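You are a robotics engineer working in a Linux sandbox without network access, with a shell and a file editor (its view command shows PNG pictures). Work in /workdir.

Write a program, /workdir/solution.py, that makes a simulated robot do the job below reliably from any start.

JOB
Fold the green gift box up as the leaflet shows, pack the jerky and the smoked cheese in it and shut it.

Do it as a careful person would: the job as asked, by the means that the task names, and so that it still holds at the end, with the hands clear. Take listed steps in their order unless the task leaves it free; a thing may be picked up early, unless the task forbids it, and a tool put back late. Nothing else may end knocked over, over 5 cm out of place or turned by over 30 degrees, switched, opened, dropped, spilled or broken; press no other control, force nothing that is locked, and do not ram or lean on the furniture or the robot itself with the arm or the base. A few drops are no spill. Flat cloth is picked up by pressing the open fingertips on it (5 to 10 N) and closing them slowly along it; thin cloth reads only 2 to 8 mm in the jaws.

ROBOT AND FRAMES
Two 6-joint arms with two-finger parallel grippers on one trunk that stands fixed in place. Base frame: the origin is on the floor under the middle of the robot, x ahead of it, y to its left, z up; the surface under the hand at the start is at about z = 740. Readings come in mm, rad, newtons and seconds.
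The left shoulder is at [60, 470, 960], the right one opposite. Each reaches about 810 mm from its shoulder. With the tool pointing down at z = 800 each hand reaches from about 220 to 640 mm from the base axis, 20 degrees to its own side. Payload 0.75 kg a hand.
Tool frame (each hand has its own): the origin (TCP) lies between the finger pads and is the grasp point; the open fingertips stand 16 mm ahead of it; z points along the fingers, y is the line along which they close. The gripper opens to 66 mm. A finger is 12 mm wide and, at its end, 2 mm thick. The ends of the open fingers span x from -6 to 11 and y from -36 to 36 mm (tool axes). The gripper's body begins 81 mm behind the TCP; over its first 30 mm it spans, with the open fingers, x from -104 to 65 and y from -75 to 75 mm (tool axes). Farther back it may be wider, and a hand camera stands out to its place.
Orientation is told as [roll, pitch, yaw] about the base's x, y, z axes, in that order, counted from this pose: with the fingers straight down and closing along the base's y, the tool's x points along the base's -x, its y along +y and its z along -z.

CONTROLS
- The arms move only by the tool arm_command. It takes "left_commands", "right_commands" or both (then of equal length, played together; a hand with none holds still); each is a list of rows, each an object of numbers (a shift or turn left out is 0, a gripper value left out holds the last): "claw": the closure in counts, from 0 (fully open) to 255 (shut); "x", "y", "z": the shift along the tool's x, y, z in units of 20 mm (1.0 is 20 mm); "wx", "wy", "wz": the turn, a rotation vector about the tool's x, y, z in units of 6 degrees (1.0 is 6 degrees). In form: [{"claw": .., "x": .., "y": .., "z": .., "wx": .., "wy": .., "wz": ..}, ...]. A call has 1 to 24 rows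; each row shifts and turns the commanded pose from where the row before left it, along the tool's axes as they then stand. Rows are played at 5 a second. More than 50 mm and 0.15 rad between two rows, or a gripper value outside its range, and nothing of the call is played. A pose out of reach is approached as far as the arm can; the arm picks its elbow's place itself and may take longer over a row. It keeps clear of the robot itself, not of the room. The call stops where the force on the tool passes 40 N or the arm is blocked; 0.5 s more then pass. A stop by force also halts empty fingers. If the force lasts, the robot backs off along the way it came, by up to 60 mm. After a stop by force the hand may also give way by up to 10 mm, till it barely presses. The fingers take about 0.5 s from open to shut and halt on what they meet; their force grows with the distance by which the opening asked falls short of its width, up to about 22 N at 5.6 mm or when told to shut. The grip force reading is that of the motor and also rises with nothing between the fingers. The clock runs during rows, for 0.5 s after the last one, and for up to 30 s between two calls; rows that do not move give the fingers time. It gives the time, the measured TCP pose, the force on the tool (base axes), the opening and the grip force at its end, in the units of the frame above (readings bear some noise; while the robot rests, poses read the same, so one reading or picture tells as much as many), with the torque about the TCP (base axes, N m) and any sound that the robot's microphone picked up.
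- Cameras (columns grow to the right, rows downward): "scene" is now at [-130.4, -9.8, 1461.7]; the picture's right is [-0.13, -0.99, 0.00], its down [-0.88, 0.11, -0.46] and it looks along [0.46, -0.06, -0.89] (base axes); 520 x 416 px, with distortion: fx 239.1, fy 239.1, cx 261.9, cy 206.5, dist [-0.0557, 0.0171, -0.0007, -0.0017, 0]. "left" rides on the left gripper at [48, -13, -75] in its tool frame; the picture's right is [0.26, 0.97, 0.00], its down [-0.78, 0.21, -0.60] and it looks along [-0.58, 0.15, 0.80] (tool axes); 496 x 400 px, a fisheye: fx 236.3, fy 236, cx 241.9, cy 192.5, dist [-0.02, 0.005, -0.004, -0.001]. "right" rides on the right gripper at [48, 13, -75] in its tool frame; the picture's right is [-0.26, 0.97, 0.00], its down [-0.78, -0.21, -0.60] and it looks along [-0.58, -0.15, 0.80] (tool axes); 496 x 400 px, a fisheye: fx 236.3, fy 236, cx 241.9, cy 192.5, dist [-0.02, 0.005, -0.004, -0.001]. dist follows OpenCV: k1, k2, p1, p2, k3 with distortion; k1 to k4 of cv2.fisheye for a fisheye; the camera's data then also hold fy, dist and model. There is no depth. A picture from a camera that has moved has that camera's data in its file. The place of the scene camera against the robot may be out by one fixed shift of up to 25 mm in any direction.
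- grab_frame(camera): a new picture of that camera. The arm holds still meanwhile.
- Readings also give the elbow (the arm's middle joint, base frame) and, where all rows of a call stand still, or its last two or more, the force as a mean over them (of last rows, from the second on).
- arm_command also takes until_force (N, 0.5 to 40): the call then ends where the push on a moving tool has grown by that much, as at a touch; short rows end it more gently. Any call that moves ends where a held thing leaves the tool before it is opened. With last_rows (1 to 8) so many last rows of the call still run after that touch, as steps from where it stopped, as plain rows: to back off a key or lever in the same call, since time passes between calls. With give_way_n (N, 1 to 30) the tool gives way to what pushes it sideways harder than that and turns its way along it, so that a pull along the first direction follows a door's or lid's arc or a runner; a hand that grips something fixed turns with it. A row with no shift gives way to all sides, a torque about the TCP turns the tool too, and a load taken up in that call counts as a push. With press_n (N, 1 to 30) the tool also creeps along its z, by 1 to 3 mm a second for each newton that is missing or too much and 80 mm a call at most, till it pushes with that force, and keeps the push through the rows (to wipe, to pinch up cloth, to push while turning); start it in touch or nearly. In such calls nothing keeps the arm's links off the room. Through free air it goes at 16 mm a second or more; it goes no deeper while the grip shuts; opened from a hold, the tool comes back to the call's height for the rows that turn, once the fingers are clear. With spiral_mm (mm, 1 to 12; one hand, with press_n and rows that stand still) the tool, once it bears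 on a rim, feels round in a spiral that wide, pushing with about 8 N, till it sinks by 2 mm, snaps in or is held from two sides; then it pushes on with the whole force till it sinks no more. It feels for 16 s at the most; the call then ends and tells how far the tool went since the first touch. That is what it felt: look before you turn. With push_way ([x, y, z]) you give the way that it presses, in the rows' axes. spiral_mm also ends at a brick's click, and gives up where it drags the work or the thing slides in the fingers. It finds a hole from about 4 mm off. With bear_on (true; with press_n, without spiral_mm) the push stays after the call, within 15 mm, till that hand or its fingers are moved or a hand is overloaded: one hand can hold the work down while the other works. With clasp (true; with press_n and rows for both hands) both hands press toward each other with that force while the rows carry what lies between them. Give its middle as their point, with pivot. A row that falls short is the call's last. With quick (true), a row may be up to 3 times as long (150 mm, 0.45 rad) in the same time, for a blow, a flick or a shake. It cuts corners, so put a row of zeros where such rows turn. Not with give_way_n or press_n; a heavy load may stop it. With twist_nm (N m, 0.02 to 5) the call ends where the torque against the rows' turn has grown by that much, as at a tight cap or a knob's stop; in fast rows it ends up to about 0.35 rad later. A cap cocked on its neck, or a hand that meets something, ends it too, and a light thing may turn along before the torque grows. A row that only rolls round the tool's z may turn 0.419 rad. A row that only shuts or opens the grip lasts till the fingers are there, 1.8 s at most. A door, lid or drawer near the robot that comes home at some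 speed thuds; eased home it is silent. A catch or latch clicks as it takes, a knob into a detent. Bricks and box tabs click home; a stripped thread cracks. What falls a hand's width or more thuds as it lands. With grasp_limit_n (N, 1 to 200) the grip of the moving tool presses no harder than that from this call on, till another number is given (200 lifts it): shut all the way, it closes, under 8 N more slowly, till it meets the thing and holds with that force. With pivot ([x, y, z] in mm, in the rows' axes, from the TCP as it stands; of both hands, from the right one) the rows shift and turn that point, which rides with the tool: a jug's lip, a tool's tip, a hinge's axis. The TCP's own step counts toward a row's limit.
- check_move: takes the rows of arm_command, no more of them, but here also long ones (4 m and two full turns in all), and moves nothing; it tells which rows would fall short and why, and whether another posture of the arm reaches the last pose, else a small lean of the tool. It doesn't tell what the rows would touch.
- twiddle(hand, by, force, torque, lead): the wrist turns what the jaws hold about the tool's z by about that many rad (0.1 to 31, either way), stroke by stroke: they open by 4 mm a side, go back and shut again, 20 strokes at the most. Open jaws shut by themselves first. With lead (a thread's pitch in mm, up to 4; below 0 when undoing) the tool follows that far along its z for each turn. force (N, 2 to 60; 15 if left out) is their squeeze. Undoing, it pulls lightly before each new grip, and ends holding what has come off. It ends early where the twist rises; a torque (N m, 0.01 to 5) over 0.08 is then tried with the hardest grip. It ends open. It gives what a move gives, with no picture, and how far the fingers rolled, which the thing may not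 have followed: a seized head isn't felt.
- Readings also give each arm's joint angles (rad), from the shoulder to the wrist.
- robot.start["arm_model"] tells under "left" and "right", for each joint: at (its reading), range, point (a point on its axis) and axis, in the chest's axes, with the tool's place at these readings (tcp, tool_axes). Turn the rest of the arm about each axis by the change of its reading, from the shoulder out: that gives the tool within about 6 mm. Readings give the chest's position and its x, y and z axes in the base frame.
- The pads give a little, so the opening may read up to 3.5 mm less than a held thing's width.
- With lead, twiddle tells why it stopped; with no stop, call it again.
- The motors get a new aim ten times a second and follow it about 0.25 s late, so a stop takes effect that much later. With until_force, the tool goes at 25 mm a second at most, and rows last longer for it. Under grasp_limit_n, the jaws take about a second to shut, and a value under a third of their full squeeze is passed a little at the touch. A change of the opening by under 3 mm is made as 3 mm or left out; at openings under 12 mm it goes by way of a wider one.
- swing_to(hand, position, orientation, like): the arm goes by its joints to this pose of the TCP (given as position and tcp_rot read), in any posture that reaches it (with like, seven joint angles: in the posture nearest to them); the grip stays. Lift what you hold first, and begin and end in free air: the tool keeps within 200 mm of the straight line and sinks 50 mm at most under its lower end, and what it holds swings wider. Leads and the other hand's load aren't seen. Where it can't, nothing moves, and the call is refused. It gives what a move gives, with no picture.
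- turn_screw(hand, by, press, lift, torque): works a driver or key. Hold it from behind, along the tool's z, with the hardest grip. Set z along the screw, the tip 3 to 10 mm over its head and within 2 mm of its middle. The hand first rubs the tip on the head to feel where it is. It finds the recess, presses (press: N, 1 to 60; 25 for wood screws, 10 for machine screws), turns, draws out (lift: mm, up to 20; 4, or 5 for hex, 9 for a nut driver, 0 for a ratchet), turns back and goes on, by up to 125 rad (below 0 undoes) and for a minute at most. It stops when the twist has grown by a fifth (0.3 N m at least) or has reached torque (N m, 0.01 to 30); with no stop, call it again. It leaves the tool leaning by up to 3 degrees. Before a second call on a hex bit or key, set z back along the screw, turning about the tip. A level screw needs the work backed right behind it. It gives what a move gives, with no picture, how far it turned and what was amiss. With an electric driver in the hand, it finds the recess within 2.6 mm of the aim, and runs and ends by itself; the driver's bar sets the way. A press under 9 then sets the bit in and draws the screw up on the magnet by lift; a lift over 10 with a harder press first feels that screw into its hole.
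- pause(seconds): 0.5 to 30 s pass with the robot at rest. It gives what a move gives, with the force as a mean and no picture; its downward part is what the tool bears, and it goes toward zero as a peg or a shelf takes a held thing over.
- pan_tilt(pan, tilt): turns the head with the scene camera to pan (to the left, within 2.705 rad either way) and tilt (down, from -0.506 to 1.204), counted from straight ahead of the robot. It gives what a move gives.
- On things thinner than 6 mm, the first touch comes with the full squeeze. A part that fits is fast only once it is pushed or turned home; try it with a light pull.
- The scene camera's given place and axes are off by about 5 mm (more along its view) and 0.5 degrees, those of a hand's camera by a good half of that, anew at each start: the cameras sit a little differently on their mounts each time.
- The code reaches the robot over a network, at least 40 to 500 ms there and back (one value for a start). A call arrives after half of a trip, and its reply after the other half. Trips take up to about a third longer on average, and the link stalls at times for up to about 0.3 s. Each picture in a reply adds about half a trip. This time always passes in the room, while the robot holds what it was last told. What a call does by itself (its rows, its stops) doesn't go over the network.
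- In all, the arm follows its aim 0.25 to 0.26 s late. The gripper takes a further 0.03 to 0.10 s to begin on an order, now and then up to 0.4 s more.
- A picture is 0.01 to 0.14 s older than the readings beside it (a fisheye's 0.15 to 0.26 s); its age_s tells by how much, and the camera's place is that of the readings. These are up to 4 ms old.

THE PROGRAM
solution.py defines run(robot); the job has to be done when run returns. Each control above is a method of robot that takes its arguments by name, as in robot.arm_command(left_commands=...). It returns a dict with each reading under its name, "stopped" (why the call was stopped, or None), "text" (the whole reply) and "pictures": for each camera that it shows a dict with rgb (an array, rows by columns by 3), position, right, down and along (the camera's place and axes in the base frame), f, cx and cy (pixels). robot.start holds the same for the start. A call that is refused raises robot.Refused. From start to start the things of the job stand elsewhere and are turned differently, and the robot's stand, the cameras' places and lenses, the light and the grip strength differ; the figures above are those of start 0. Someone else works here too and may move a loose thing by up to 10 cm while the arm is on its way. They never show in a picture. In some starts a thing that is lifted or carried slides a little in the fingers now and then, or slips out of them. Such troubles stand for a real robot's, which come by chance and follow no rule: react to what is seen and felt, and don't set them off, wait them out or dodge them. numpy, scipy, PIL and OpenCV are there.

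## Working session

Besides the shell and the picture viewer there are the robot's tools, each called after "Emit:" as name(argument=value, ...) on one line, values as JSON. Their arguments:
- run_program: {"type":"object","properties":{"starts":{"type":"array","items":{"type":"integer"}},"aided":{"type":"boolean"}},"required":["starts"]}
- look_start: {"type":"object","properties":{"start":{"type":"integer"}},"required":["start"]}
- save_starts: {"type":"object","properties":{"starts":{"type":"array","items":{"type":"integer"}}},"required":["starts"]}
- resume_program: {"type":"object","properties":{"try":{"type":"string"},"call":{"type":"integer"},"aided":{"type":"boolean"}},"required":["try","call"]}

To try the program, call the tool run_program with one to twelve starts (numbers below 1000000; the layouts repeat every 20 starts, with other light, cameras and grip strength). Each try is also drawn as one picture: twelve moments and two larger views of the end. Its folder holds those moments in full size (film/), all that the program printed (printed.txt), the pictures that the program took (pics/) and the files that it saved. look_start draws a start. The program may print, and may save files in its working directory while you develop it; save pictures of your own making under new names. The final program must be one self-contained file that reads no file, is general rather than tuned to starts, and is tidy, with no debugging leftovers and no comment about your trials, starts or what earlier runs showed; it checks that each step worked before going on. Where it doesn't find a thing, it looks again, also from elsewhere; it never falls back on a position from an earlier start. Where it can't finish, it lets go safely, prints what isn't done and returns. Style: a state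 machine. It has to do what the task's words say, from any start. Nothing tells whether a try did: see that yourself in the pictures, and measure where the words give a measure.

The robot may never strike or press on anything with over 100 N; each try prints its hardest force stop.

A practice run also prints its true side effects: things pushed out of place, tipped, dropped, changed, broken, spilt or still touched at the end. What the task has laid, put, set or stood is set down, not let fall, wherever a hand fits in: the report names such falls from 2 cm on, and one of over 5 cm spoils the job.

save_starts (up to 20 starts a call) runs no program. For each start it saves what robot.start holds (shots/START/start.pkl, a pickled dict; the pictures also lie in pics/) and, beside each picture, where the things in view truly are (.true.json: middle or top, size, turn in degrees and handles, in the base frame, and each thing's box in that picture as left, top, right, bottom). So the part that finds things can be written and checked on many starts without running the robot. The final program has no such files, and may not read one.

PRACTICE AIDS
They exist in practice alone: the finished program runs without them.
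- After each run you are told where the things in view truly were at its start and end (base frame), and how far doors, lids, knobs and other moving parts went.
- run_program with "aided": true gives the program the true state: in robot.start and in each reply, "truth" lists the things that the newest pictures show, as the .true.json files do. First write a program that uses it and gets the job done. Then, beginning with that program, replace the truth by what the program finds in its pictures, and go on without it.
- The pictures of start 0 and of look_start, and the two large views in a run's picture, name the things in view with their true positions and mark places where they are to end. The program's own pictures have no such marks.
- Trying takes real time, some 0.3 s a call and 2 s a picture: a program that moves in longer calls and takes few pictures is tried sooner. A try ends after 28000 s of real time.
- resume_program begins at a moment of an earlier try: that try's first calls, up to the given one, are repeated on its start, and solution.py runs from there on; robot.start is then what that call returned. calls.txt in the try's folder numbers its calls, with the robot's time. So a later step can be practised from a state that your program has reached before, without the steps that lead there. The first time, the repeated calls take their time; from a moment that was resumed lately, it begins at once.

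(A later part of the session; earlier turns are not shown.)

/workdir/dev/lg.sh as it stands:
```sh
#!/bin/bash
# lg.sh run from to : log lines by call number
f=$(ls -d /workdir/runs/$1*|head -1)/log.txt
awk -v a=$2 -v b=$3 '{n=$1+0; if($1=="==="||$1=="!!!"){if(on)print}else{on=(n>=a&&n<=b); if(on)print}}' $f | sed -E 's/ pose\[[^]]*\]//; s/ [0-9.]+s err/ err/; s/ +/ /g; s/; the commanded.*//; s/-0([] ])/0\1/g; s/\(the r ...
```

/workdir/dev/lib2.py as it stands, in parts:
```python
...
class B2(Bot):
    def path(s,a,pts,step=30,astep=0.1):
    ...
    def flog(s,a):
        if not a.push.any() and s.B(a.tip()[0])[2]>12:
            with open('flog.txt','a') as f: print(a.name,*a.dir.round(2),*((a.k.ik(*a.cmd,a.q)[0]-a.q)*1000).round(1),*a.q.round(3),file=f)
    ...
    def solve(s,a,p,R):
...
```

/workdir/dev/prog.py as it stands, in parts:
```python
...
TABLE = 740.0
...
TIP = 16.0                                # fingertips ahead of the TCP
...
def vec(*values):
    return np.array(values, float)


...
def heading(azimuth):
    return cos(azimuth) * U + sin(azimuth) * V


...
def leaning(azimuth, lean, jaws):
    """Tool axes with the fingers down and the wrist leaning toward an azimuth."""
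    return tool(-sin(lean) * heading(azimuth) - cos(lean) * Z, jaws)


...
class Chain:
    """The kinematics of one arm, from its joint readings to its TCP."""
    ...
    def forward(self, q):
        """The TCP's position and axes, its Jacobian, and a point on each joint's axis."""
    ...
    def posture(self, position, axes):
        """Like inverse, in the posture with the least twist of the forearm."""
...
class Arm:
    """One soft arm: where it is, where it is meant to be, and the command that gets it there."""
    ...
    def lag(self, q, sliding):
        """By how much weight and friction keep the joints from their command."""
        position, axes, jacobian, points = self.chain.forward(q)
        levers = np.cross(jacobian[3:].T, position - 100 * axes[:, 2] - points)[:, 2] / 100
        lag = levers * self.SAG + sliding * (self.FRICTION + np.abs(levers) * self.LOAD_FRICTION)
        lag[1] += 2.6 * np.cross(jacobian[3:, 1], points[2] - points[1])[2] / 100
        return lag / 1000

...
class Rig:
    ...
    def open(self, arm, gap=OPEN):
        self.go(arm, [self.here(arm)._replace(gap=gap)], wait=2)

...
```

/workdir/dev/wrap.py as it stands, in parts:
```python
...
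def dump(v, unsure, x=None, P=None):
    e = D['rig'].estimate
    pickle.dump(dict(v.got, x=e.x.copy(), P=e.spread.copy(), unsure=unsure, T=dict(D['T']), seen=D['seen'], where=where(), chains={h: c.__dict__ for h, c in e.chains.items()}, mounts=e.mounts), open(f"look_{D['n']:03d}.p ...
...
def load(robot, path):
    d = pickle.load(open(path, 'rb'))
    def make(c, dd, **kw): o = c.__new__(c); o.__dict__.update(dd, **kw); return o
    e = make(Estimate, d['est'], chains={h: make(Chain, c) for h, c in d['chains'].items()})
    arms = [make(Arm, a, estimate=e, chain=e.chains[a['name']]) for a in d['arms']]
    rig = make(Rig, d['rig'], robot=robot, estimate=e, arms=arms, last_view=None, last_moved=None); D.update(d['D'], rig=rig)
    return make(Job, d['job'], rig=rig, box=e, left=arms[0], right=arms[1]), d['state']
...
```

```bash
cd /workdir; dev/lg.sh 054_start28 522 570 200; grep -n "=== shut_lid\|=== press_lid" runs/054_start*/log.txt | cut -c1-120
```

```text
522 LOOK right True n210 s0.90 err[7.7 3.1 0.3] B=24~1/30 Lid=-6~1/-14 RBe=95~3/90
522 PACK right smoked cheese 0.80 [400.7 12.1 93. ] err[8.7 8.1] 2
522 PACK right jerky 0.82 [338.7 6.1 90. ] err[7.7 8.1] -1
=== shut_lid () call 522 t=1040
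523 look:949 l[-57 249 224] e[3 -1 -6] F[-5 6 -3] o66 box[-8 -3 1 0 0]
525 LOOK left True n307 s0.94 err[ 8.9 2. -0.4] B=23~1/30 Lid=-6~1/-14 RBe=96~3/90
526 clamp_front:1401 r[9 -80 77] e[-1 -2 -3] F[-1 -3 3] o36 box[-9 -2 1 0 0]
527 clamp_front:1402 r[9 -78 16] e[-1 0 -2] F[1 1 3] o36 box[-9 -2 1 0 0]
528 clamp_front:1403 r[9 -78 16] e[-1 0 -2] F[-1 -2 4] o8 box[-9 -3 1 0 0] I=94
529 clamp_front:1405 r[9 -78 16] e[-1 0 0] F[-1 -2 20] o8 box[-9 -3 1 0 0]
530 shut_lid:1701 l[2 335 116] e[2 -1 -5] F[1 0 3] o66 box[-9 -3 1 0 0]
531 shut_lid:1702 l[1 228 47] e[1 -1 -5] F[-4 1 4] o66 box[-9 -3 1 0 0] B=45
532 shut_lid:1703 l[-1 100 91] e[-1 -1 -5] F[-5 7 3] o66 box[-9 -3 1 0 0] B=90 Lid=6
533 shut_lid:1705 r[2 -69 50] e[-8 6 -2] F[0 0 3] o25 box[-10 4 1 0 0] T=85 Lid=12
534 shut_lid:1707 l[-4 73 79] e[-4 -5 -4] F[-5 7 4] o66 box[-10 4 1 0 0] Lid=43
535 shut_lid:1708 l[-4 66 71] e[-4 -6 -4] F[-5 6 4] o66 box[-10 4 1 0 0] Lid=55 Lw=87
536 shut_lid:1709 r[0 -124 71] e[0 1 -4] F[6 3 -6] o0 box[-10 3 1 0 0]
537 shut_lid:1710 l[-4 59 52] e[-4 -2 -6] F[-6 6 6] o66 box[-10 2 1 0 0] Lid=75
538 shut_lid:1711 r[0 -79 95] e[0 1 -1] F[-5 -4 5] o0 box[-10 2 1 0 0]
539 shut_lid:1712 l[-1 61 50] e[-1 -1 -7] F[-6 13 6] o66 r[2 -64 85] e[2 -4 -1] F[-5 -17 7] o0 box[-5 3 1 1 0] B=86 Lid=81
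540 shut_lid:1714 l[-1 60 43] e[-1 2 -7] F[-5 15 10] o66 r[2 -69 68] e[2 -1 4] F[-1 -14 11] o0 box[-5 3 1 2 0] Lid=88 Fl=45
541 shut_lid:1716 l[-1 60 43] e[-1 1 -7] F[-6 7 5] o66 r[-1 -105 63] e[-1 2 -3] F[5 4 -7] o0 box[-5 3 1 1 0]
542 shut_lid:1717 l[1 58 42] e[1 0 -3] F[-6 9 12] o66 box[-4 1 1 2 0] B=90
=== press_lid () call 542 t=1086
543 press_lid:1728 r[-1 -99 117] e[-1 1 -3] F[1 -1 -6] o0 box[-4 1 1 2 0]
544 press_lid:1729 r[-1 -60 68] e[-1 0 -2] F[0 0 6] o0 box[-3 1 1 2 0] Fl=39
545 press_lid:1730 l[2 57 41] e[2 -1 -3] F[-2 3 4] o66 box[-3 0 1 1 0]
546 press_lid:1730 l[0 56 100] e[0 -1 -5] F[1 2 -5] o66 box[-3 -1 1 1 0]
547 rest:941 l[368 53 105] e[-1 -1 -5] F[0 1 -6] o66 box[367 -4 1 2 0]
548 rest:942 l[293 419 217] e[3 -1 -3] F[5 -3 1] o66 box[367 -4 1 2 0]
549 press_lid:1734 r[0 -60 64] e[0 0 0] F[-1 0 9] o0 box[-3 -1 1 1 0] Fl=18
550 press_lid:1734 r[0 -59 62] e[0 1 3] F[0 0 13] o0 box[-3 -1 1 1 0] Fl=6
551 press_lid:1734 r[0 -58 57] e[0 2 3] F[-1 0 12] o0 box[-3 -1 1 1 0] Lid=92 Fl=-39
552 press_lid:1739 r[0 -58 57] e[0 2 3] F[-4 -2 11] o0 box[-3 -1 1 1 0]
553 press_lid:1739 r[-1 -61 101] e[-1 -1 -3] F[0 1 -5] o0 box[-3 -1 1 1 0] B=86 Lid=78 Fl=-6
554 look:949 r[-1 -200 128] e[-1 0 -2] F[7 6 -3] o66 box[-3 -1 1 1 0] B=49 Lid=54 Fl=3 Lw=84
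556 LOOK right True n180 s0.76 err[6.7 3.5 1.2] B=89~1/49 Lid=-6~2/54 Fl=90~2/3 Lw=87~1/84
!!! TROUBLE the lid is not down
557 draw_back:932 r[-14 -203 128] e[-1 -1 -2] F[6 5 -2] o66 box[-7 -3 1 -1 0]
558 draw_back:934 r[-14 -212 187] e[-1 1 -2] F[1 1 -5] o66 box[-7 -3 1 -1 0]
559 let_go:921 box[-7 -3 1 -1 0]
560 rest:942 r[308 -319 198] e[-2 1 -2] F[6 4 0] o66 box[367 -4 1 2 0]
561 draw_back:932 l[-59 425 216] e[1 1 -4] F[2 -2 0] o66 box[-7 -3 1 -1 0]
562 let_go:921 box[-7 -3 1 -1 0]
563 rest:942 l[290 421 219] e[0 1 -1] F[7 0 2] o66 box[367 -4 1 2 0]
=== press_lid () call 563 t=1120
564 press_lid:1728 r[-1 -102 117] e[-1 -2 -3] F[-6 -5 2] o0 box[-7 -3 1 -1 0]
565 press_lid:1729 r[-3 -62 67] e[-3 -2 -3] F[1 1 4] o0 box[-7 -3 1 -1 0]
566 press_lid:1730 l[-61 425 279] e[-2 0 -1] F[0 1 -4] o66 box[-7 -3 1 -1 0]
567 rest:942 l[290 419 222] e[0 -1 2] F[0 1 4] o66 box[367 -4 1 2 0]
568 press_lid:1734 r[-5 -63 56] e[-5 -3 -8] F[-3 -2 2] o0 box[-7 -3 1 -1 0]
569 press_lid:1739 r[-4 -63 56] e[-4 -3 -8] F[-3 -3 0] o0 box[-7 -3 1 -1 0]
570 press_lid:1739 r[-1 -61 114] e[-1 -1 0] F[0 0 -5] o0 box[-7 -3 1 -1 0]
runs/054_start22/log.txt:470:=== shut_lid () call 516 t=1024
runs/054_start22/log.txt:490:=== press_lid () call 536 t=1070
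runs/054_start23/log.txt:554:=== shut_lid () call 595 t=1103
runs/054_start23/log.txt:574:=== press_lid () call 615 t=1147
runs/054_start24/log.txt:469:=== shut_lid () call 514 t=1004
runs/054_start24/log.txt:489:=== press_lid () call 534 t=1050
runs/054_start26/log.txt:469:=== shut_lid () call 512 t=983
runs/054_start26/log.txt:489:=== press_lid () call 532 t=1028
runs/054_start26/log.txt:519:=== press_lid () call 563 t=1077
runs/054_start28/log.txt:478:=== shut_lid () call 522 t=1040
runs/054_start28/log.txt:498:=== press_lid () call 542 t=1086
runs/054_start28/log.txt:520:=== press_lid () call 563 t=1120
runs/054_start28/log.txt:538:=== press_lid () call 580 t=1146
runs/054_start28/log.txt:557:=== press_lid () call 598 t=1175
runs/054_start33/log.txt:503:=== shut_lid () call 548 t=1106
runs/054_start33/log.txt:523:=== press_lid () call 568 t=1153
runs/054_start37/log.txt:502:=== shut_lid () call 550 t=1069
runs/054_start37/log.txt:522:=== press_lid () call 570 t=1114
```

```bash
cd /workdir; for s in 22:516 23:595 24:514 26:512 33:548 37:550; do a=${s%:*}; b=${s#*:}; echo "-- $a"; dev/lg.sh 054_start$a $((b+10)) $((b+20)) 150 | sed -E 's/shut_lid:[0-9]+ //'; done; cat dev/wrap.py | head -80
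```

```text
-- 22
526 l[-1 104 98] e[-1 2 2] F[-7 6 3] o66 box[-8 -4 1 0 0] B=89 Lid=5
527 r[0 -69 51] e[-10 6 0] F[0 1 3] o25 box[-11 2 1 -1 0] T=85 Lid=8
528 l[-3 77 86] e[-3 -1 3] F[-6 6 3] o66 box[-11 2 1 -1 0] Lid=36
529 l[-3 71 77] e[-3 0 3] F[-5 6 4] o66 box[-11 2 1 -1 0] Lid=47
530 r[0 -124 74] e[0 1 -1] F[7 3 -5] o0 box[-11 2 1 0 0]
531 l[-3 63 58] e[-3 1 1] F[-5 4 6] o66 box[-11 2 1 0 0] Lid=68
532 r[-3 -80 95] e[-3 -1 -2] F[-5 -5 5] o0 box[-11 2 1 0 0]
533 l[-5 60 57] e[-5 -1 0] F[-3 7 5] o66 r[-11 -54 87] e[-11 7 0] F[-4 -9 4] o0 box[-11 1 1 -1 0] Fl=125
534 l[-4 58 52] e[-4 -1 2] F[-4 10 9] o66 r[-14 -59 66] e[-14 10 2] F[2 1 3] o0 box[-11 0 1 -1 0] Lid=74 Fl=119
535 l[-4 59 49] e[-4 1 -1] F[-5 3 4] o66 r[-3 -106 65] e[-3 0 -1] F[6 5 -7] o0 box[-11 -1 1 -1 0] Lid=79 Fl=96
536 l[-4 60 43] e[-4 3 -1] F[-7 5 7] o66 box[-11 -1 1 -1 0] Lid=87 Fl=92
=== press_lid () call 536 t=1070
-- 23
605 l[-3 102 97] e[-3 1 0] F[-6 5 2] o66 box[-8 -4 1 -1 0] B=90 Lid=5
606 r[3 -70 51] e[-7 4 -1] F[1 -1 3] o25 box[-9 1 1 -1 0] T=83 Lid=9
607 l[-5 74 84] e[-5 -4 1] F[-5 7 4] o66 box[-9 1 1 -1 0] Lid=39
608 l[-4 67 75] e[-4 -5 0] F[-4 7 4] o66 box[-9 1 1 -1 0] Lid=51
609 r[1 -127 72] e[1 -2 -3] F[6 4 -6] o0 box[-9 1 1 -1 0]
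610 l[-4 59 56] e[-4 -2 -1] F[-5 7 6] o66 box[-9 1 1 -1 0] Lid=70
611 r[0 -79 96] e[0 1 0] F[-4 -4 4] o0 box[-8 1 1 -1 0]
612 l[-4 59 56] e[-4 -3 -2] F[-2 8 4] o66 r[-5 -57 87] e[-5 4 0] F[-3 -9 4] o0 box[-8 0 1 -1 0] Fl=125
613 l[-3 55 51] e[-3 -4 2] F[-5 11 9] o66 r[-10 -59 64] e[-10 9 0] F[0 0 3] o0 box[-8 -3 1 -1 0] Lid=75 Fl=122
614 l[-3 56 48] e[-3 -2 -2] F[-3 3 5] o66 r[0 -106 63] e[0 0 -3] F[4 4 -7] o0 box[-8 -3 1 -1 0] Lid=81 Fl=95
615 l[-3 57 42] e[-3 -1 -2] F[-3 3 5] o66 box[-8 -3 1 -1 0] Lid=88 Fl=90
=== press_lid () call 615 t=1147
-- 24
524 l[-1 101 98] e[-1 0 2] F[-6 6 2] o66 box[-3 -2 1 0 0] B=90 Lid=5
525 r[3 -68 52] e[-7 6 0] F[0 0 4] o26 box[-5 3 1 -1 0] I=95 Lid=9
526 l[-4 74 86] e[-4 -4 3] F[-5 7 4] o66 box[-5 3 1 0 0] Lid=37
527 l[-4 67 78] e[-4 -5 3] F[-6 7 4] o66 box[-5 3 1 0 0] Lid=49
528 r[1 -124 73] e[1 1 -2] F[6 4 -6] o0 box[-5 3 1 0 0]
529 l[-3 59 59] e[-3 -2 2] F[-5 7 7] o66 box[-5 2 1 -1 0] Lid=67
530 r[1 -80 97] e[1 0 0] F[-4 -5 4] o0 box[-4 2 1 -1 0]
531 l[-4 57 59] e[-4 -5 2] F[-2 6 7] o66 r[-8 -53 89] e[-8 8 2] F[-5 -9 3] o0 box[-5 0 1 -1 0] Fl=126
532 l[-3 55 53] e[-3 -3 3] F[-4 11 10] o66 r[-12 -57 66] e[-12 11 2] F[2 1 4] o0 box[-5 -1 1 -1 0] Lid=73 Fl=121
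533 l[-3 57 49] e[-3 -2 -1] F[-6 4 6] o66 r[0 -105 64] e[0 1 -2] F[5 5 -6] o0 box[-5 -2 1 -1 0] Lid=79 Fl=95
534 l[-3 57 43] e[-3 -1 -2] F[-5 6 6] o66 box[-5 -2 1 -1 0] B=87 Lid=87 Fl=91
=== press_lid () call 534 t=1050
-- 26
522 l[-2 101 97] e[-2 0 0] F[-5 6 1] o65 box[-7 1 1 0 0] B=90 Lid=5
523 r[4 -70 52] e[-6 5 1] F[2 -1 3] o25 box[-8 6 1 0 0] Lid=9
524 l[-4 74 85] e[-4 -4 3] F[-4 6 4] o66 box[-8 6 1 0 0] Lid=37
525 l[-4 68 77] e[-4 -4 3] F[-5 5 5] o66 box[-8 6 1 0 0] Lid=48
526 r[4 -127 75] e[4 -2 0] F[7 5 -6] o0 box[-8 5 1 0 0]
527 l[-4 59 59] e[-4 -2 2] F[-6 6 6] o66 box[-8 5 1 0 0] Lid=67
528 r[1 -81 96] e[1 -1 0] F[-5 -6 4] o0 box[-8 5 1 0 0]
529 l[-4 59 58] e[-4 -3 1] F[-4 9 5] o66 r[-8 -54 88] e[-8 7 1] F[-5 -10 3] o0 box[-8 5 1 -1 0] Fl=122
530 l[-3 56 53] e[-3 -3 3] F[-4 11 9] o66 r[-12 -58 67] e[-12 10 3] F[1 1 4] o0 box[-8 2 1 -1 0] Lid=73
531 l[-3 57 50] e[-3 -2 0] F[-4 4 6] o66 r[1 -106 66] e[1 1 0] F[6 5 -6] o0 box[-8 2 1 -1 0] Lid=78 Fl=96
532 l[-3 57 42] e[-3 -1 -2] F[-3 4 6] o66 box[-8 2 1 -1 0] Lid=86 Fl=92
=== press_lid () call 532 t=1028
-- 33
558 l[-1 100 95] e[-1 -1 -2] F[-7 6 2] o66 box[-11 2 1 0 0] B=90 Lid=6
559 r[3 -69 51] e[-7 6 -1] F[2 -1 4] o25 box[-12 8 1 0 0] Lid=11
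560 l[-4 73 84] e[-4 -5 1] F[-5 6 4] o66 box[-12 8 1 0 0] Lid=39
561 l[-4 66 76] e[-4 -5 1] F[-4 5 4] o66 box[-12 8 1 0 0] Lid=50
562 r[1 -124 74] e[1 1 -1] F[6 4 -6] o0 box[-12 8 1 0 0]
563 l[-3 59 57] e[-3 -2 0] F[-5 6 6] o66 box[-12 7 1 0 0] Lid=69 Lw=88
564 r[0 -80 95] e[0 0 -1] F[-5 -5 4] o0 box[-12 7 1 0 0]
565 l[-3 58 56] e[-3 -4 -1] F[-3 9 6] o66 r[-7 -55 88] e[-7 6 1] F[-5 -10 4] o0 box[-13 5 1 0 0] Fl=128
566 l[-2 55 52] e[-2 -3 2] F[-4 10 10] o66 r[-12 -58 67] e[-12 10 3] F[1 1 4] o0 box[-13 3 1 -1 0] Lid=74 Fl=123
567 l[-2 56 48] e[-2 -3 -2] F[-4 4 5] o66 r[0 -106 65] e[0 0 -1] F[6 5 -6] o0 box[-13 3 1 -1 0] Lid=80 Fl=96
568 l[-2 56 43] e[-2 -2 -1] F[-5 2 5] o66 box[-13 3 1 -1 0] Lid=85 Fl=93
=== press_lid () call 568 t=1153
-- 37
560 l[-3 101 93] e[-3 0 -3] F[-5 5 3] o66 box[-13 -5 1 0 0] B=89 Lid=5
561 r[3 -72 49] e[-7 3 -2] F[1 0 3] o25 box[-14 2 1 0 0] Lid=8
562 l[-4 75 81] e[-4 -3 -1] F[-6 6 5] o66 box[-14 3 1 0 0] Lid=38
563 l[-4 69 73] e[-4 -2 -1] F[-5 6 5] o66 box[-14 3 1 0 0] Lid=49
564 r[3 -127 72] e[3 -2 -3] F[7 3 -6] o0 box[-14 2 1 0 0]
565 l[-4 60 55] e[-4 -1 -3] F[-4 5 6] o66 box[-14 2 1 0 0] Lid=70
566 r[1 -83 94] e[1 -4 -2] F[-5 -4 3] o0 box[-14 2 1 0 0]
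567 l[-5 58 54] e[-5 -3 -3] F[-5 10 5] o66 r[-5 -59 84] e[-5 1 -3] F[-5 -11 4] o0 box[-14 2 1 0 0] Lid=74 Fl=121
568 l[-5 56 49] e[-5 -2 -1] F[-5 10 11] o66 r[-10 -61 63] e[-10 7 -1] F[3 1 2] o0 box[-14 1 1 0 0] Lid=77
569 l[-5 57 44] e[-5 -1 -5] F[-3 3 6] o66 r[1 -108 63] e[1 -1 -3] F[6 4 -8] o0 box[-14 1 1 0 0] Lid=83 Fl=94
570 l[-5 57 39] e[-5 0 -6] F[-5 3 6] o66 box[-14 1 1 0 0] Lid=91 Fl=89
=== press_lid () call 570 t=1114


# ======================= development wrapper (not part of the final program)
import pickle, inspect, time, os, traceback
np.set_printoptions(precision=1, suppress=True, linewidth=250)
RESUME, UNTIL = None, None
TN = {'front': 'front wall', 'top': 'wall top', 'inner': 'inner wall', 'back': 'back wall', 'lid': 'lid', 'flap': 'lid flap'}
SN = {'front': 'F', 'top': 'T', 'inner': 'I', 'back': 'B', 'lid': 'Lid', 'flap': 'Fl'}
for _su, _n in ((FAR, 'right'), (NEAR, 'left')):
    TN['side', _su] = _n + ' side'; TN['wing', _su] = _n + ' lid wing'; SN['side', _su] = _n[0].upper() + 's'; SN['wing', _su] = _n[0].upper() + 'w'
    for _sv, _m in ((FRONT, 'front'), (BACK, 'back')):
        TN['ear', _su, _sv] = f'{_n} {_m} ear'; SN['ear', _su, _sv] = _n[0].upper() + _m[0].upper() + 'e'
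D = dict(n=0, T={}, seen=[], clock=0, last={}, rig=None)
def LOG(*a):
    with open('log.txt', 'a') as f: print(*a, file=f)
def where():
    fr = inspect.currentframe(); out = []
    while fr:
        if type(fr.f_locals.get('self')).__name__ == 'Job' and fr.f_code.co_name != 'run': out.append(f'{fr.f_code.co_name}:{fr.f_lineno}')
        fr = fr.f_back
    return out[0] if out else '-'
def tang(h):
    t = D['T'].get('green gift box ' + TN[h]); return t['now'] if t else None
def tbox():
    b = D['T'].get('green gift box'); return vec(*b['centre'][:2], b['yaw']) if b else None
def I(v): return '[' + ' '.join(f'{x:.0f}' for x in v).replace('-0 ', '0 ') + ']'
_call = Rig.call
def call(self, control, **kw):
    r = _call(self, control, **kw); D['n'] += 1; D['clock'] = r.get('clock', D['clock']); D['rig'] = self
    for t in r.get('truth', []): D['T'][t['name']] = t
    if 'truth' in r: D['seen'] = [t['name'] for t in r['truth']]
    if control in ('arm_command', 'swing_to'):
        t = f"{D['n']:3d} {where()}"
        for a in self.arms:
            if a.name + '_commands' in kw:
                p = self.felt(a); t += f" {a.name[0]}{I(p)} e{I(p - self.here(a).point)} F{I(self.rotation.T @ vec(*r[a.name + '_ft_force']))} o{a.opening:.0f}" + (f"({a.opening:.1f},{r[a.name + '_grip_force']:.1f}N) FTI={tang('front'):.1f}/{tang('top'):.1f}/{tang('inner'):.1f}" if 'latch' in t and a.name == 'right' and tang('top') else '')
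                if not a.push.any() and p[2] > 70 and a.opening > 20:
                    with open('flog.txt', 'a') as f: print(a.name, *a.sliding.round(2), *((a.chain.inverse(*a.commanded, a.q)[0] - a.q) * 1000).round(1), *(a.lag(a.aim, a.sliding) * 1000).round(1), *a.q.round(3), file=f)
        b = tbox()
        if b is not None:
            tb = D['T']['green gift box']
            t += f" box{I(np.r_[(self.rotation.T @ (vec(*tb['centre']) - self.origin)), b[2] - np.degrees(np.arctan2(self.rotation[1, 0], self.rotation[0, 0])), tb['tilt']])}"
            for h in HINGES:
                v = tang(h)
                if v is not None and abs(v - D['last'].get(h, 0)) > 2.5: t += f' {SN[h]}={v:.0f}'; D['last'][h] = v
        extra = [l for l in r['text'].splitlines() if not re.match(r'(clock|left_|right_|chest|head|left joints|right joints|truth|stops so far)', l)]
        LOG(t, *[e[:200] for e in extra])
    return r
Rig.call = call
_picture = Rig.picture
def picture(self, camera):
    got = {}
    v0 = Estimate.view
    def view(s, cam, pic, q=None): got.update(cam=cam, pic=pic, q=q); return v0(s, cam, pic, q)
    Estimate.view = view
    try: v = _picture(self, camera)
    finally: Estimate.view = v0
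    v.got = got; dump(v, ()); return v
def dump(v, unsure, x=None, P=None):
    e = D['rig'].estimate
    pickle.dump(dict(v.got, x=e.x.copy(), P=e.spread.copy(), unsure=unsure, T=dict(D['T']), seen=D['seen'], where=where(), chains={h: c.__dict__ for h, c in e.chains.items()}, mounts=e.mounts), open(f"look_{D['n']:03d}.pkl", 'wb'))
Rig.picture = picture
_observe = Estimate.observe
def observe(self, view, unsure=(), anywhere=False):
    dump(view, unsure); t0 = time.process_time(); ok = _observe(self, view, unsure, anywhere); dt = time.process_time() - t0
    f = self.fit(view, self.x, self.spread, self.x, 0.05); b = tbox()
    t = f"{D['n']:3d} LOOK {view.camera} {ok} n{f.matched} s{f.share:.2f} {dt:.1f}s pose{self.pose}" + (f' err{self.pose - b}' if b is not None else '')
    for h in HINGES:
        v = tang(h)
        if h in unsure or (v is not None and abs(v - self.angle(h)) > 3): t += f' {SN[h]}={self.angle(h):.0f}~{self.doubt(h):.0f}' + (f'/{v:.0f}' + ('' if 'green gift box ' + TN[h] in D['seen'] else '?') if v is not None else '')
    LOG(t); return ok
Estimate.observe = observe
_find = Estimate.find_pack
def find_pack(self, view, name, low, high):
    s, p = _find(self, view, name, low, high); t = D['T'].get(name)
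    LOG(f"{D['n']:3d} PACK {view.camera} {name} {s:.2f} {p}", (f"err{p[:2] - t['centre'][:2]} {(p[2] - t['yaw'] + 90) % 180 - 90:.0f}" if t and p is not None else '')); return s, p
Estimate.find_pack = find_pack
def save(job, state):
    e = job.box
    d = dict(state=state, D={k: v for k, v in D.items() if k != 'rig'}, job={k: v for k, v in job.__dict__.items() if k not in ('rig', 'box', 'left', 'right')},
```

```bash
cd /workdir; cat > dev/fl.py <<'EOF'
import sys,glob,numpy as np,pickle
sys.path.insert(0,'/workdir/dev')
import prog as P
np.set_printoptions(precision=2,suppress=True,linewidth=200)
for d in sorted(glob.glob('/workdir/runs/05[34]_start*')):
    L=[l.split() for l in open(d+'/flog.txt')]
    lk=pickle.load(open(sorted(glob.glob(d+'/look_*.pkl'))[0],'rb'))
    for h in('left','right'):
        c=P.Chain.__new__(P.Chain); c.__dict__.update(lk['chains'][h])
        a=P.Arm.__new__(P.Arm); a.chain=c
        M=np.array([[float(v) for v in l[1:]] for l in L if l[0]==h])
        s,obs,pred,q=M[:,:6],M[:,6:12],M[:,12:18],M[:,18:24]
        g=np.array([a.lag(x,np.zeros(6))*1000 for x in q]); fr=pred-g
        res=obs-pred
        out=[];
        for j in range(6):
            A=np.c_[g[:,j],fr[:,j]]; w=np.ones(len(A))
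            for _ in range(5):
                k=np.linalg.solve((A.T*w)@A+np.eye(2)*5,(A.T*w)@res[:,j]); r=res[:,j]-A@k; w=1/(1+(r/3)**2)
            out.append((k[0],k[1],np.median(np.abs(res[:,j])),np.median(np.abs(r))))
        out=np.array(out)
        print(d[-11:],h[0],len(M),'g',out[1:5,0],'f',out[:,1],'mad',out[1:3,2],'->',out[1:3,3], 'mean g',np.abs(g).mean(0)[1:5].round(0) if d.endswith('28') else '')
EOF
python3 dev/fl.py
```

```text
053_start22 l 67 g [ 0.2  -0.19  0.49  0.19] f [ 0.17  0.07 -0.13 -0.54 -0.39  0.32] mad [3.  4.1] -> [1.66 4.19] mean g 
053_start22 r 50 g [ 0.07  0.19  1.16 -0.34] f [-0.02  0.05  0.22 -0.17  0.63  0.08] mad [2.5  3.35] -> [2.85 2.34] mean g 
053_start23 l 80 g [0.11 0.35 0.97 0.94] f [-0.23  0.01  0.03 -0.27  1.01  0.4 ] mad [3.15 3.85] -> [2.6  3.57] mean g 
053_start23 r 61 g [0.13 0.13 0.96 1.84] f [-0.38  0.07 -0.11 -0.61  0.39 -0.32] mad [4.3 4.1] -> [3.87 4.4 ] mean g 
053_start24 l 80 g [0.11 0.03 1.38 0.91] f [ 0.    0.05 -0.05 -0.91 -0.23  0.43] mad [2.7 3.3] -> [2.39 3.25] mean g 
053_start24 r 58 g [-0.02  0.79  0.28  0.2 ] f [-0.13  0.11  0.34  0.22  0.21  0.12] mad [4.55 7.05] -> [4.15 5.89] mean g 
053_start25 l 97 g [ 0.43 -0.37 -0.23  0.05] f [-0.02  0.07  0.04  0.17  0.4   0.1 ] mad [6.3 4.2] -> [3.83 3.64] mean g 
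053_start25 r 57 g [-0.41  0.38  2.08  0.75] f [-0.31 -0.06  0.21 -0.95 -0.84  0.03] mad [6.7 5.1] -> [8.16 4.29] mean g 
053_start26 l 68 g [ 0.26 -0.3   0.21 -0.43] f [ 0.4   0.15 -0.19 -0.89 -0.2   0.48] mad [3.6  3.95] -> [2.36 3.07] mean g 
053_start26 r 41 g [0.18 0.13 0.36 0.17] f [ 0.11  0.03  0.02 -0.54  0.43  0.34] mad [3.9 3.3] -> [2.82 4.48] mean g 
053_start28 l 70 g [0.26 0.16 0.56 0.56] f [-0.03  0.12  0.13 -0.75  0.32  0.18] mad [4.2  3.05] -> [3.02 3.11] mean g [13.  8.  0.  0.]
053_start28 r 42 g [0.22 0.01 1.73 0.44] f [ 0.26 -0.01 -0.34 -0.44  0.82  0.08] mad [3.75 4.3 ] -> [2.04 4.66] mean g [13.  8.  1.  0.]
053_start35 l 100 g [ 0.06  0.18 -0.02  0.2 ] f [-0.25  0.08 -0.09 -0.06 -0.01  0.19] mad [2.4 2.2] -> [2.1  1.88] mean g 
053_start35 r 64 g [ 0.27 -0.34  1.12  0.31] f [-0.24  0.17  0.12 -0.3  -0.17  0.02] mad [5.   3.75] -> [2.12 3.18] mean g 
053_start39 l 64 g [ 0.19  0.06 -0.01  0.23] f [ 0.15  0.13 -0.02 -0.72  0.42  0.59] mad [2.95 1.9 ] -> [1.77 1.96] mean g 
053_start39 r 34 g [ 0.2  -0.09  1.78 -0.44] f [ 0.09  0.11  0.03 -0.79 -0.18  0.02] mad [3.6  3.45] -> [1.84 2.77] mean g 
054_start22 l 97 g [-0.14  0.05  1.26 -2.26] f [ 0.06 -0.05  0.12  0.03 -1.57  0.  ] mad [3.4 2.9] -> [3.01 2.94] mean g 
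054_start22 r 56 g [-0.14  1.06  0.64  0.5 ] f [-0.17 -0.12  0.03 -0.11  0.64 -0.04] mad [2.95 8.4 ] -> [2.75 6.  ] mean g 
054_start23 l 109 g [-0.13  0.29  1.28  0.37] f [-0.14  0.1  -0.09 -0.38  0.11  0.53] mad [4.6 4.1] -> [4.1  3.57] mean g 
054_start23 r 74 g [0.26 0.   1.11 0.12] f [-0.06  0.28  0.09  0.21  0.52  0.02] mad [4.7  3.55] -> [3.51 3.65] mean g 
054_start24 l 97 g [ 0.22 -0.77  1.21 -0.98] f [ 0.06  0.11 -0.14 -0.49 -1.78  0.51] mad [3.8 6.5] -> [2.4  2.39] mean g 
054_start24 r 55 g [ 0.3  -0.53  0.86 -0.47] f [ 0.03  0.22  0.09 -0.09 -1.09 -0.13] mad [4.8 5. ] -> [2.33 3.87] mean g 
054_start26 l 100 g [ 0.18 -0.22  2.01 -0.97] f [ 0.23  0.09 -0.08 -0.75 -0.95  0.23] mad [3.3 3.2] -> [2.3  2.98] mean g 
054_start26 r 57 g [ 0.26 -0.42  2.2  -0.23] f [ 0.06  0.08  0.06 -0.3  -0.09  0.29] mad [4.2 4.2] -> [2.21 3.02] mean g 
054_start28 l 112 g [ 0.45 -0.03  0.51  1.29] f [ 0.11  0.17  0.07 -0.33  0.59  0.12] mad [6.5  3.25] -> [4.01 3.33] mean g [11.  8.  1.  0.]
054_start28 r 69 g [0.23 0.18 0.35 1.11] f [ 0.33  0.06 -0.12 -0.07  0.67  0.18] mad [3.9 3.5] -> [2.11 2.64] mean g [13.  8.  1.  0.]
054_start33 l 102 g [ 0.27 -0.35  0.22 -0.31] f [ 0.18  0.18 -0.1  -0.23 -0.75  0.32] mad [4.2  3.75] -> [2.81 3.81] mean g 
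054_start33 r 61 g [ 0.08  0.49 -0.52  0.47] f [-0.11 -0.05 -0.05  0.32  0.78  0.13] mad [2.8 4.5] -> [2.53 2.62] mean g 
054_start37 l 100 g [0.15 0.68 1.06 1.27] f [-0.14  0.08 -0.05  0.11  1.14  0.07] mad [2.65 5.2 ] -> [2.39 2.96] mean g 
054_start37 r 54 g [0.27 0.17 0.72 0.12] f [-0.23  0.14  0.21 -0.34  0.86 -0.07] mad [4.5  3.25] -> [2.99 2.6 ] mean g 
054_start39 l 100 g [ 0.15 -0.32  1.4  -2.53] f [ 0.13  0.08 -0.04 -0.4  -0.57  0.27] mad [3.25 3.9 ] -> [2.95 4.04] mean g 
054_start39 r 68 g [ 0.26 -0.15  0.2  -0.06] f [ 0.08  0.05  0.02 -0.2  -0.33  0.24] mad [4.35 3.1 ] -> [2.07 2.91] mean g 
```

```bash
cd /workdir; cat > dev/fl2.py <<'EOF'
import sys,glob,numpy as np,pickle
sys.path.insert(0,'/workdir/dev')
import prog as P
np.set_printoptions(precision=2,suppress=True,linewidth=200)
data=[]
for d in sorted(glob.glob('/workdir/runs/05[234]_start*')):
    L=[l.split() for l in open(d+'/flog.txt')]
    lk=pickle.load(open(sorted(glob.glob(d+'/look_*.pkl'))[0],'rb'))
    for h in('left','right'):
        c=P.Chain.__new__(P.Chain); c.__dict__.update(lk['chains'][h])
        a=P.Arm.__new__(P.Arm); a.chain=c
        M=np.array([[float(v) for v in l[1:]] for l in L if l[0]==h])
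        if len(M)<40: continue
        s,obs,pred,q=M[:,:6],M[:,6:12],M[:,12:18],M[:,18:24]
        g=np.array([a.lag(x,np.zeros(6))*1000 for x in q]); fr=pred-g
        Js=[];F=[]
        for x in q:
            p,ax,J,pts=c.forward(x)
            Js.append(J[:3]+np.cross(J[3:].T,16*ax[:,2]).T)
            lev=lambda pt,n: np.cross(J[3:].T,pt-pts)[:,2]/100*(np.arange(6)<n)
            F.append([lev(pts[2],2),lev(pts[4],4),lev(p-100*ax[:,2],6)])
        data.append(dict(n=d[-11:]+h[0],res=obs-pred,g=g,fr=fr,J=np.array(Js),F=np.array(F),q=q,s=s))
pickle.dump(data,open('/tmp/fl.pkl','wb'))
EOF
python3 dev/fl2.py; cat > dev/fl3.py <<'EOF'
import numpy as np,pickle
np.set_printoptions(precision=2,suppress=True,linewidth=200)
data=pickle.load(open('/tmp/fl.pkl','rb'))
def ev(f,name):
    E=[]
    for d in data:
        p=f(d); e=np.einsum('nij,nj->ni',d['J'],d['res']-p)/1000
        E.append(e[12:])
    worst=max(abs(np.median(e[:,2])) for e in E)
    E=np.vstack(E); print(f'{name:28s}','med',np.median(abs(E),0),'p90',np.percentile(abs(E),90,axis=0),'worst median z',round(worst,1))
ev(lambda d:0*d['res'],'none')
def expo(k):
    def f(d):
        b=np.zeros(6);o=[]
        for r in d['res']: o.append(b); b=b+k*np.clip(r-b,-8,8)
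        return np.array(o)
    return f
for k in(0.1,0.2,0.4,0.7): ev(expo(k),f'expo {k}')
def reg(lam,parts,noise=4):
    def f(d):
        o=np.zeros_like(d['res'])
        for j in range(6):
            cols={'g':d['g'][:,j]*0.3,'f':d['fr'][:,j]*0.2,'1':np.ones(len(o))*2,'e':d['F'][:,0,j]*1.5,'w':d['F'][:,1,j]*1.,'h':d['F'][:,2,j]*1.}
            A=np.stack([cols[p] for p in parts],1)*lam; x=np.zeros(A.shape[1]); S=np.eye(len(x))
            for i,(a,r) in enumerate(zip(A,d['res'][:,j])):
                o[i,j]=a@x; K=S@a/(a@S@a+noise**2); x=x+K*np.clip(r-a@x,-10,10); S=S-np.outer(K,a@S)
        return o
    return f
for parts in('g','gf','1','g1','g1f','ewh','ewhf','ewh1f','h1','h'):
    ev(reg(1,parts),'reg '+parts)
EOF
python3 dev/fl3.py
```

```text
none                         med [0.91 0.89 1.25] p90 [2.46 2.26 3.17] worst median z 3.0
expo 0.1                     med [0.73 0.78 0.71] p90 [2.13 1.94 2.01] worst median z 1.7
expo 0.2                     med [0.72 0.76 0.7 ] p90 [2.12 1.96 1.98] worst median z 0.9
expo 0.4                     med [0.78 0.76 0.7 ] p90 [2.15 2.04 2.06] worst median z 0.5
expo 0.7                     med [0.8  0.76 0.72] p90 [2.31 2.2  2.28] worst median z 0.4
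reg g                        med [0.84 0.85 0.84] p90 [2.31 2.16 2.25] worst median z 2.5
reg gf                       med [0.84 0.84 0.88] p90 [2.31 2.2  2.32] worst median z 2.8
reg 1                        med [0.79 0.82 0.8 ] p90 [2.24 2.03 2.2 ] worst median z 2.5
reg g1                       med [0.79 0.81 0.82] p90 [2.24 2.03 2.17] worst median z 2.6
reg g1f                      med [0.78 0.8  0.83] p90 [2.26 2.07 2.17] worst median z 3.0
reg ewh                      med [0.85 0.85 0.83] p90 [2.29 2.17 2.2 ] worst median z 2.7
reg ewhf                     med [0.84 0.85 0.85] p90 [2.32 2.2  2.23] worst median z 2.9
reg ewh1f                    med [0.78 0.81 0.83] p90 [2.24 2.07 2.21] worst median z 2.8
reg h1                       med [0.79 0.81 0.81] p90 [2.24 2.03 2.16] worst median z 2.4
reg h                        med [0.84 0.85 0.82] p90 [2.31 2.17 2.22] worst median z 2.3
```

```bash
cd /workdir; cat >> dev/fl3.py <<'EOF'
print()
for d in data:
    if d['n'].startswith('054') and d['n'][-1]=='l':
        e=-np.einsum('nij,nj->ni',d['J'],d['res'])/1000
        print(d['n'],' '.join(f'{np.median(c):.0f}' for c in np.array_split(e[:,2],16)))
for k in(0.15,0.25,0.4):
    E=[]
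    for d in data:
        e=np.einsum('nij,nj->ni',d['J'],d['res'])/1000; b=np.zeros(3); o=[]
        for r in e: o.append(r-b); b=b+k*np.clip(r-b,-4,4)
        E.append(np.array(o)[12:])
    E=np.vstack(E); print('cart',k,np.median(abs(E),0),np.percentile(abs(E),90,axis=0))
EOF
python3 dev/fl3.py | tail -12; grep -n "stopped\|left the tool\|out of reach" runs/054_start28/log.txt | cut -c1-200 | head
```

```text
054_start22l -2 -1 -1 -2 0 0 0 1 2 -0 2 2 1 1 1 2
054_start23l -1 -1 -1 -2 -0 -1 0 1 0 0 -0 0 0 -0 0 -1
054_start24l 1 0 0 1 0 0 -0 -1 0 1 1 1 1 1 0 1
054_start26l -2 -1 -1 -2 -1 -1 -2 -1 -0 -0 -0 -0 -1 0 1 0
054_start28l -1 -1 -2 -1 -2 -2 -4 -3 -4 -4 -4 -5 -4 -5 -1 -1
054_start33l -1 -0 -1 -0 -0 0 -1 -1 -0 -1 -0 -0 -0 -0 0 -1
054_start37l -1 -1 -1 -1 -2 -3 -2 -3 -3 -3 -3 -3 -3 -3 -3 -3
054_start39l -1 -1 -1 -0 0 0 0 -1 0 1 2 2 1 1 -0 -1
cart 0.15 [0.71 0.75 0.71] [2.02 1.89 1.98]
cart 0.25 [0.71 0.73 0.68] [1.99 1.92 2.  ]
cart 0.4 [0.71 0.73 0.68] [1.99 1.98 2.  ]
```

```bash
cd /workdir; sed -i 's/Js=\[\];F=\[\]/Js=[];F=[];Ws=[]/; s/            lev=lambda/            Ws.append(J[3:])\n            lev=lambda/; s/q=q,s=s/q=q,s=s,W=np.array(Ws)/' dev/fl2.py; python3 dev/fl2.py; cat > dev/fl4.py <<'EOF'
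import numpy as np,pickle
data=pickle.load(open('/tmp/fl.pkl','rb'))
for d in data:
    if d['n'].startswith('054') and d['n'][-3:-1] in('28','37','22','23'):
        w=-np.einsum('nij,nj->ni',d['W'],d['res']); e=-np.einsum('nij,nj->ni',d['J'],d['res'])/1000
        print(d['n'],'rot mrad',' | '.join(' '.join(f'{v:.0f}' for v in np.median(c,0)) for c in np.array_split(w,8)))
        print(d['n'],'pos     ',' | '.join(' '.join(f'{v:.0f}' for v in np.median(c,0)) for c in np.array_split(e,8)))
EOF
python3 dev/fl4.py; sed -n 80,130p dev/wrap.py
```

```text
054_start22l rot mrad 2 3 0 | 1 3 1 | 3 3 1 | 3 3 2 | 4 4 3 | 2 2 0 | 3 4 3 | 0 3 -3
054_start22l pos      -0 0 -1 | -0 1 -1 | -0 1 0 | -1 2 1 | -1 2 1 | -1 2 2 | 0 2 1 | -0 2 1
054_start22r rot mrad -6 3 2 | -3 1 -0 | -6 4 1 | 2 2 1 | -5 3 0 | -2 3 0 | -4 -1 -1 | -2 1 -3
054_start22r pos      -1 -1 -1 | -2 -0 -1 | -2 0 -0 | -3 -1 -2 | -3 -0 -1 | -3 -1 -1 | -4 0 -2 | -3 0 -2
054_start23l rot mrad 4 4 1 | 3 2 -2 | 1 3 -3 | 2 2 1 | 3 2 2 | 4 3 3 | 3 2 1 | 0 3 0
054_start23l pos      -0 0 -1 | 0 0 -1 | -1 1 -0 | -1 1 0 | -2 2 0 | -1 2 0 | -1 2 0 | -1 0 -1
054_start23r rot mrad -3 2 0 | -3 -0 -1 | -1 1 2 | -5 7 2 | -4 4 2 | -2 2 -1 | -2 2 -0 | -4 5 -1
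054_start23r pos      -0 -0 -1 | -1 -0 -1 | -0 -0 -2 | -1 0 -2 | -2 0 -2 | -0 0 0 | -0 1 -2 | -1 -0 -3
054_start28l rot mrad 4 3 1 | 2 4 -3 | 3 5 -5 | 2 5 -2 | 4 5 -7 | 4 3 -7 | 5 2 -7 | 0 3 0
054_start28l pos      -0 -0 -1 | -1 -0 -2 | -1 1 -2 | -0 -0 -3 | 1 -0 -4 | 1 -2 -5 | 2 -1 -4 | -1 0 -1
054_start28r rot mrad -1 1 1 | -1 3 -2 | -3 0 1 | -3 4 2 | -1 3 1 | -2 3 2 | -2 4 2 | -4 4 2
054_start28r pos      -0 -0 -1 | -0 -1 -2 | -1 0 -2 | -0 1 -2 | -2 2 -3 | -1 -1 -3 | -0 0 -2 | -1 0 -1
054_start37l rot mrad -0 3 -1 | 3 2 -2 | 3 2 1 | 3 1 3 | 3 1 2 | 2 -2 -2 | 4 2 -3 | 2 1 -3
054_start37l pos      -1 0 -1 | -1 0 -1 | -1 1 -2 | -0 1 -3 | -1 1 -3 | -0 2 -3 | 0 1 -3 | -1 1 -3
054_start37r rot mrad -4 2 1 | -3 2 1 | -3 2 4 | -1 1 3 | -4 4 -0 | -5 4 1 | -4 5 2 | -4 3 2
054_start37r pos      -0 -1 -2 | -0 -1 -2 | 0 -1 -1 | 0 -0 -3 | 1 -1 -3 | -2 -2 -3 | 1 -2 -3 | 1 -2 -2
    d = dict(state=state, D={k: v for k, v in D.items() if k != 'rig'}, job={k: v for k, v in job.__dict__.items() if k not in ('rig', 'box', 'left', 'right')},
             est={k: v for k, v in e.__dict__.items() if k != 'chains'}, chains={h: c.__dict__ for h, c in e.chains.items()},
             rig={k: v for k, v in job.rig.__dict__.items() if k not in ('robot', 'estimate', 'arms', 'last_view', 'last_moved')},
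             arms=[{k: v for k, v in a.__dict__.items() if k not in ('estimate', 'chain')} for a in job.rig.arms])
    pickle.dump(d, open(f"state_{D['n']}.pkl", 'wb'))
def load(robot, path):
    d = pickle.load(open(path, 'rb'))
    def make(c, dd, **kw): o = c.__new__(c); o.__dict__.update(dd, **kw); return o
    e = make(Estimate, d['est'], chains={h: make(Chain, c) for h, c in d['chains'].items()})
    arms = [make(Arm, a, estimate=e, chain=e.chains[a['name']]) for a in d['arms']]
    rig = make(Rig, d['rig'], robot=robot, estimate=e, arms=arms, last_view=None, last_moved=None); D.update(d['D'], rig=rig)
    return make(Job, d['job'], rig=rig, box=e, left=arms[0], right=arms[1]), d['state']
class Enough(BaseException): pass
def wrap(name):
    f = getattr(Job, name)
    def g(self, *a):
        save(self, (name, *a)); LOG(f"=== {name} {a} call {D['n']} t={D['clock']:.0f}")
        if UNTIL == name: raise Enough
        try: return f(self, *a)
        except Trouble as t: LOG('!!! TROUBLE', t); print('@', D['n'], end=' '); raise
    setattr(Job, name, g)
for _n in {s[0] for s in Job.STATES}: wrap(_n)
def run(robot):
    try:
        if RESUME: job, state = load(robot, RESUME); job.run(state)
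        else: Job(robot).run()
    except Enough: print('enough')
    except Exception: print(traceback.format_exc()[-700:]); LOG(traceback.format_exc())
    LOG('=== END', D['n'], D['clock'], ' '.join(f'{SN[h]}={tang(h):.0f}' for h in HINGES if tang(h) is not None))
```

```bash
cd /workdir; cat > /tmp/reach.py <<'EOF'
import sys,glob,numpy as np,pickle
sys.path.insert(0,'/workdir/dev')
from prog import *
lk=pickle.load(open(sorted(glob.glob('/workdir/runs/054_start39/look_*.pkl'))[0],'rb'))
c=Chain.__new__(Chain); c.__dict__.update(lk['chains']['right'])
print(c.points.round(), c.limits.round(2))
sh=c.points[0]; az=36
for z in(7,22):
  for lean in(0,30,42,50,55,60,65,70,80):
    out=[]
    for sgn in(1,-1):
        axes=leaning(az+180,lean,sgn*heading(az+90))
        r=500
        while r<900:
            p=vec(*sh[:2],TABLE+z)+r*heading(az)
            q,m=c.posture(p-TIP*axes[:,2],axes)
            if m>3: break
            r+=5
        body=(np.array([(x,y,-97) for x in(-104,65) for y in(-75,75)])@axes.T)[:,2].min()+z
        out.append((r-5,round(body)))
    print(z,lean,out)
EOF
python3 /tmp/reach.py; grep -n "PACK\|TROUBLE" runs/054_start39/log.txt | cut -c1-120 | tail -22
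```

```text
[[  60. -470.  912.]
 [  60. -470.  960.]
 [ 158. -382. 1236.]
 [ 303. -250. 1198.]
 [ 376. -184. 1179.]
 [ 374. -186. 1074.]] [[-3.05  3.05]
 [-1.82  1.22]
 [ 0.03  3.11]
 [-3.05  3.05]
 [-1.83  2.2 ]
 [-3.05  3.05]]
7 0 [(595, 104), (495, 104)]
7 30 [(700, 59), (495, 39)]
7 42 [(730, 36), (495, 9)]
7 50 [(740, 20), (495, -10)]
7 55 [(745, 9), (495, -23)]
7 60 [(745, -1), (495, -35)]
7 65 [(745, -11), (495, -46)]
7 70 [(740, -21), (495, -58)]
7 80 [(715, -40), (495, -79)]
22 0 [(600, 119), (495, 119)]
22 30 [(700, 74), (495, 54)]
22 42 [(735, 51), (495, 24)]
22 50 [(745, 35), (495, 5)]
22 55 [(750, 24), (495, -8)]
22 60 [(755, 14), (495, -20)]
22 65 [(755, 4), (495, -31)]
22 70 [(750, -6), (495, -43)]
22 80 [(730, -25), (495, -64)]
411:!!! TROUBLE the smoked cheese is not between the fingers
422:466 PACK right smoked cheese 0.00 [358.  -64.8  66. ] err[-323.   -50.8] 62
423:466 PACK right jerky 0.00 [306.  -46.8  39. ] err[-155.   203.2] -72
425:468 PACK scene smoked cheese 0.39 [694. -14.   3.] err[13.  0.] -1
428:473 PACK right smoked cheese 0.50 [684. -14.   3.] err[3. 0.] -1
430:476 PACK right smoked cheese 0.31 [684. -16.   3.] err[ 3. -2.] -1
433:480 PACK right smoked cheese 0.30 [720.  20.   0.] err[39. 34.] -4
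434:!!! TROUBLE the smoked cheese is out of reach
445:490 PACK right smoked cheese 0.00 [362. -67.  63.] err[-319.  -53.] 59
446:490 PACK right jerky 0.00 [298. -23.  60.] err[-163.  227.] -51
448:492 PACK scene smoked cheese 0.39 [694. -14.   3.] err[13.  0.] -1
451:497 PACK right smoked cheese 0.51 [684. -14.   3.] err[3. 0.] -1
453:500 PACK right smoked cheese 0.32 [684. -16.   3.] err[ 3. -2.] -1
456:504 PACK right smoked cheese 0.31 [720.  20.   0.] err[39. 34.] -4
457:!!! TROUBLE the smoked cheese is out of reach
468:514 PACK right smoked cheese 0.00 [365.6 -68.8  60. ] err[-315.4  -54.8] 56
469:514 PACK right jerky 0.00 [317.6 -48.8  60. ] err[-143.4  201.2] -51
471:516 PACK scene smoked cheese 0.39 [694. -14.   3.] err[13.  0.] -1
474:521 PACK right smoked cheese 0.52 [684. -14.   3.] err[3. 0.] -1
476:524 PACK right smoked cheese 0.31 [684. -16.   3.] err[ 3. -2.] -1
479:528 PACK right smoked cheese 0.31 [720.  20.   0.] err[39. 34.] -4
480:!!! TROUBLE the smoked cheese is out of reach
```

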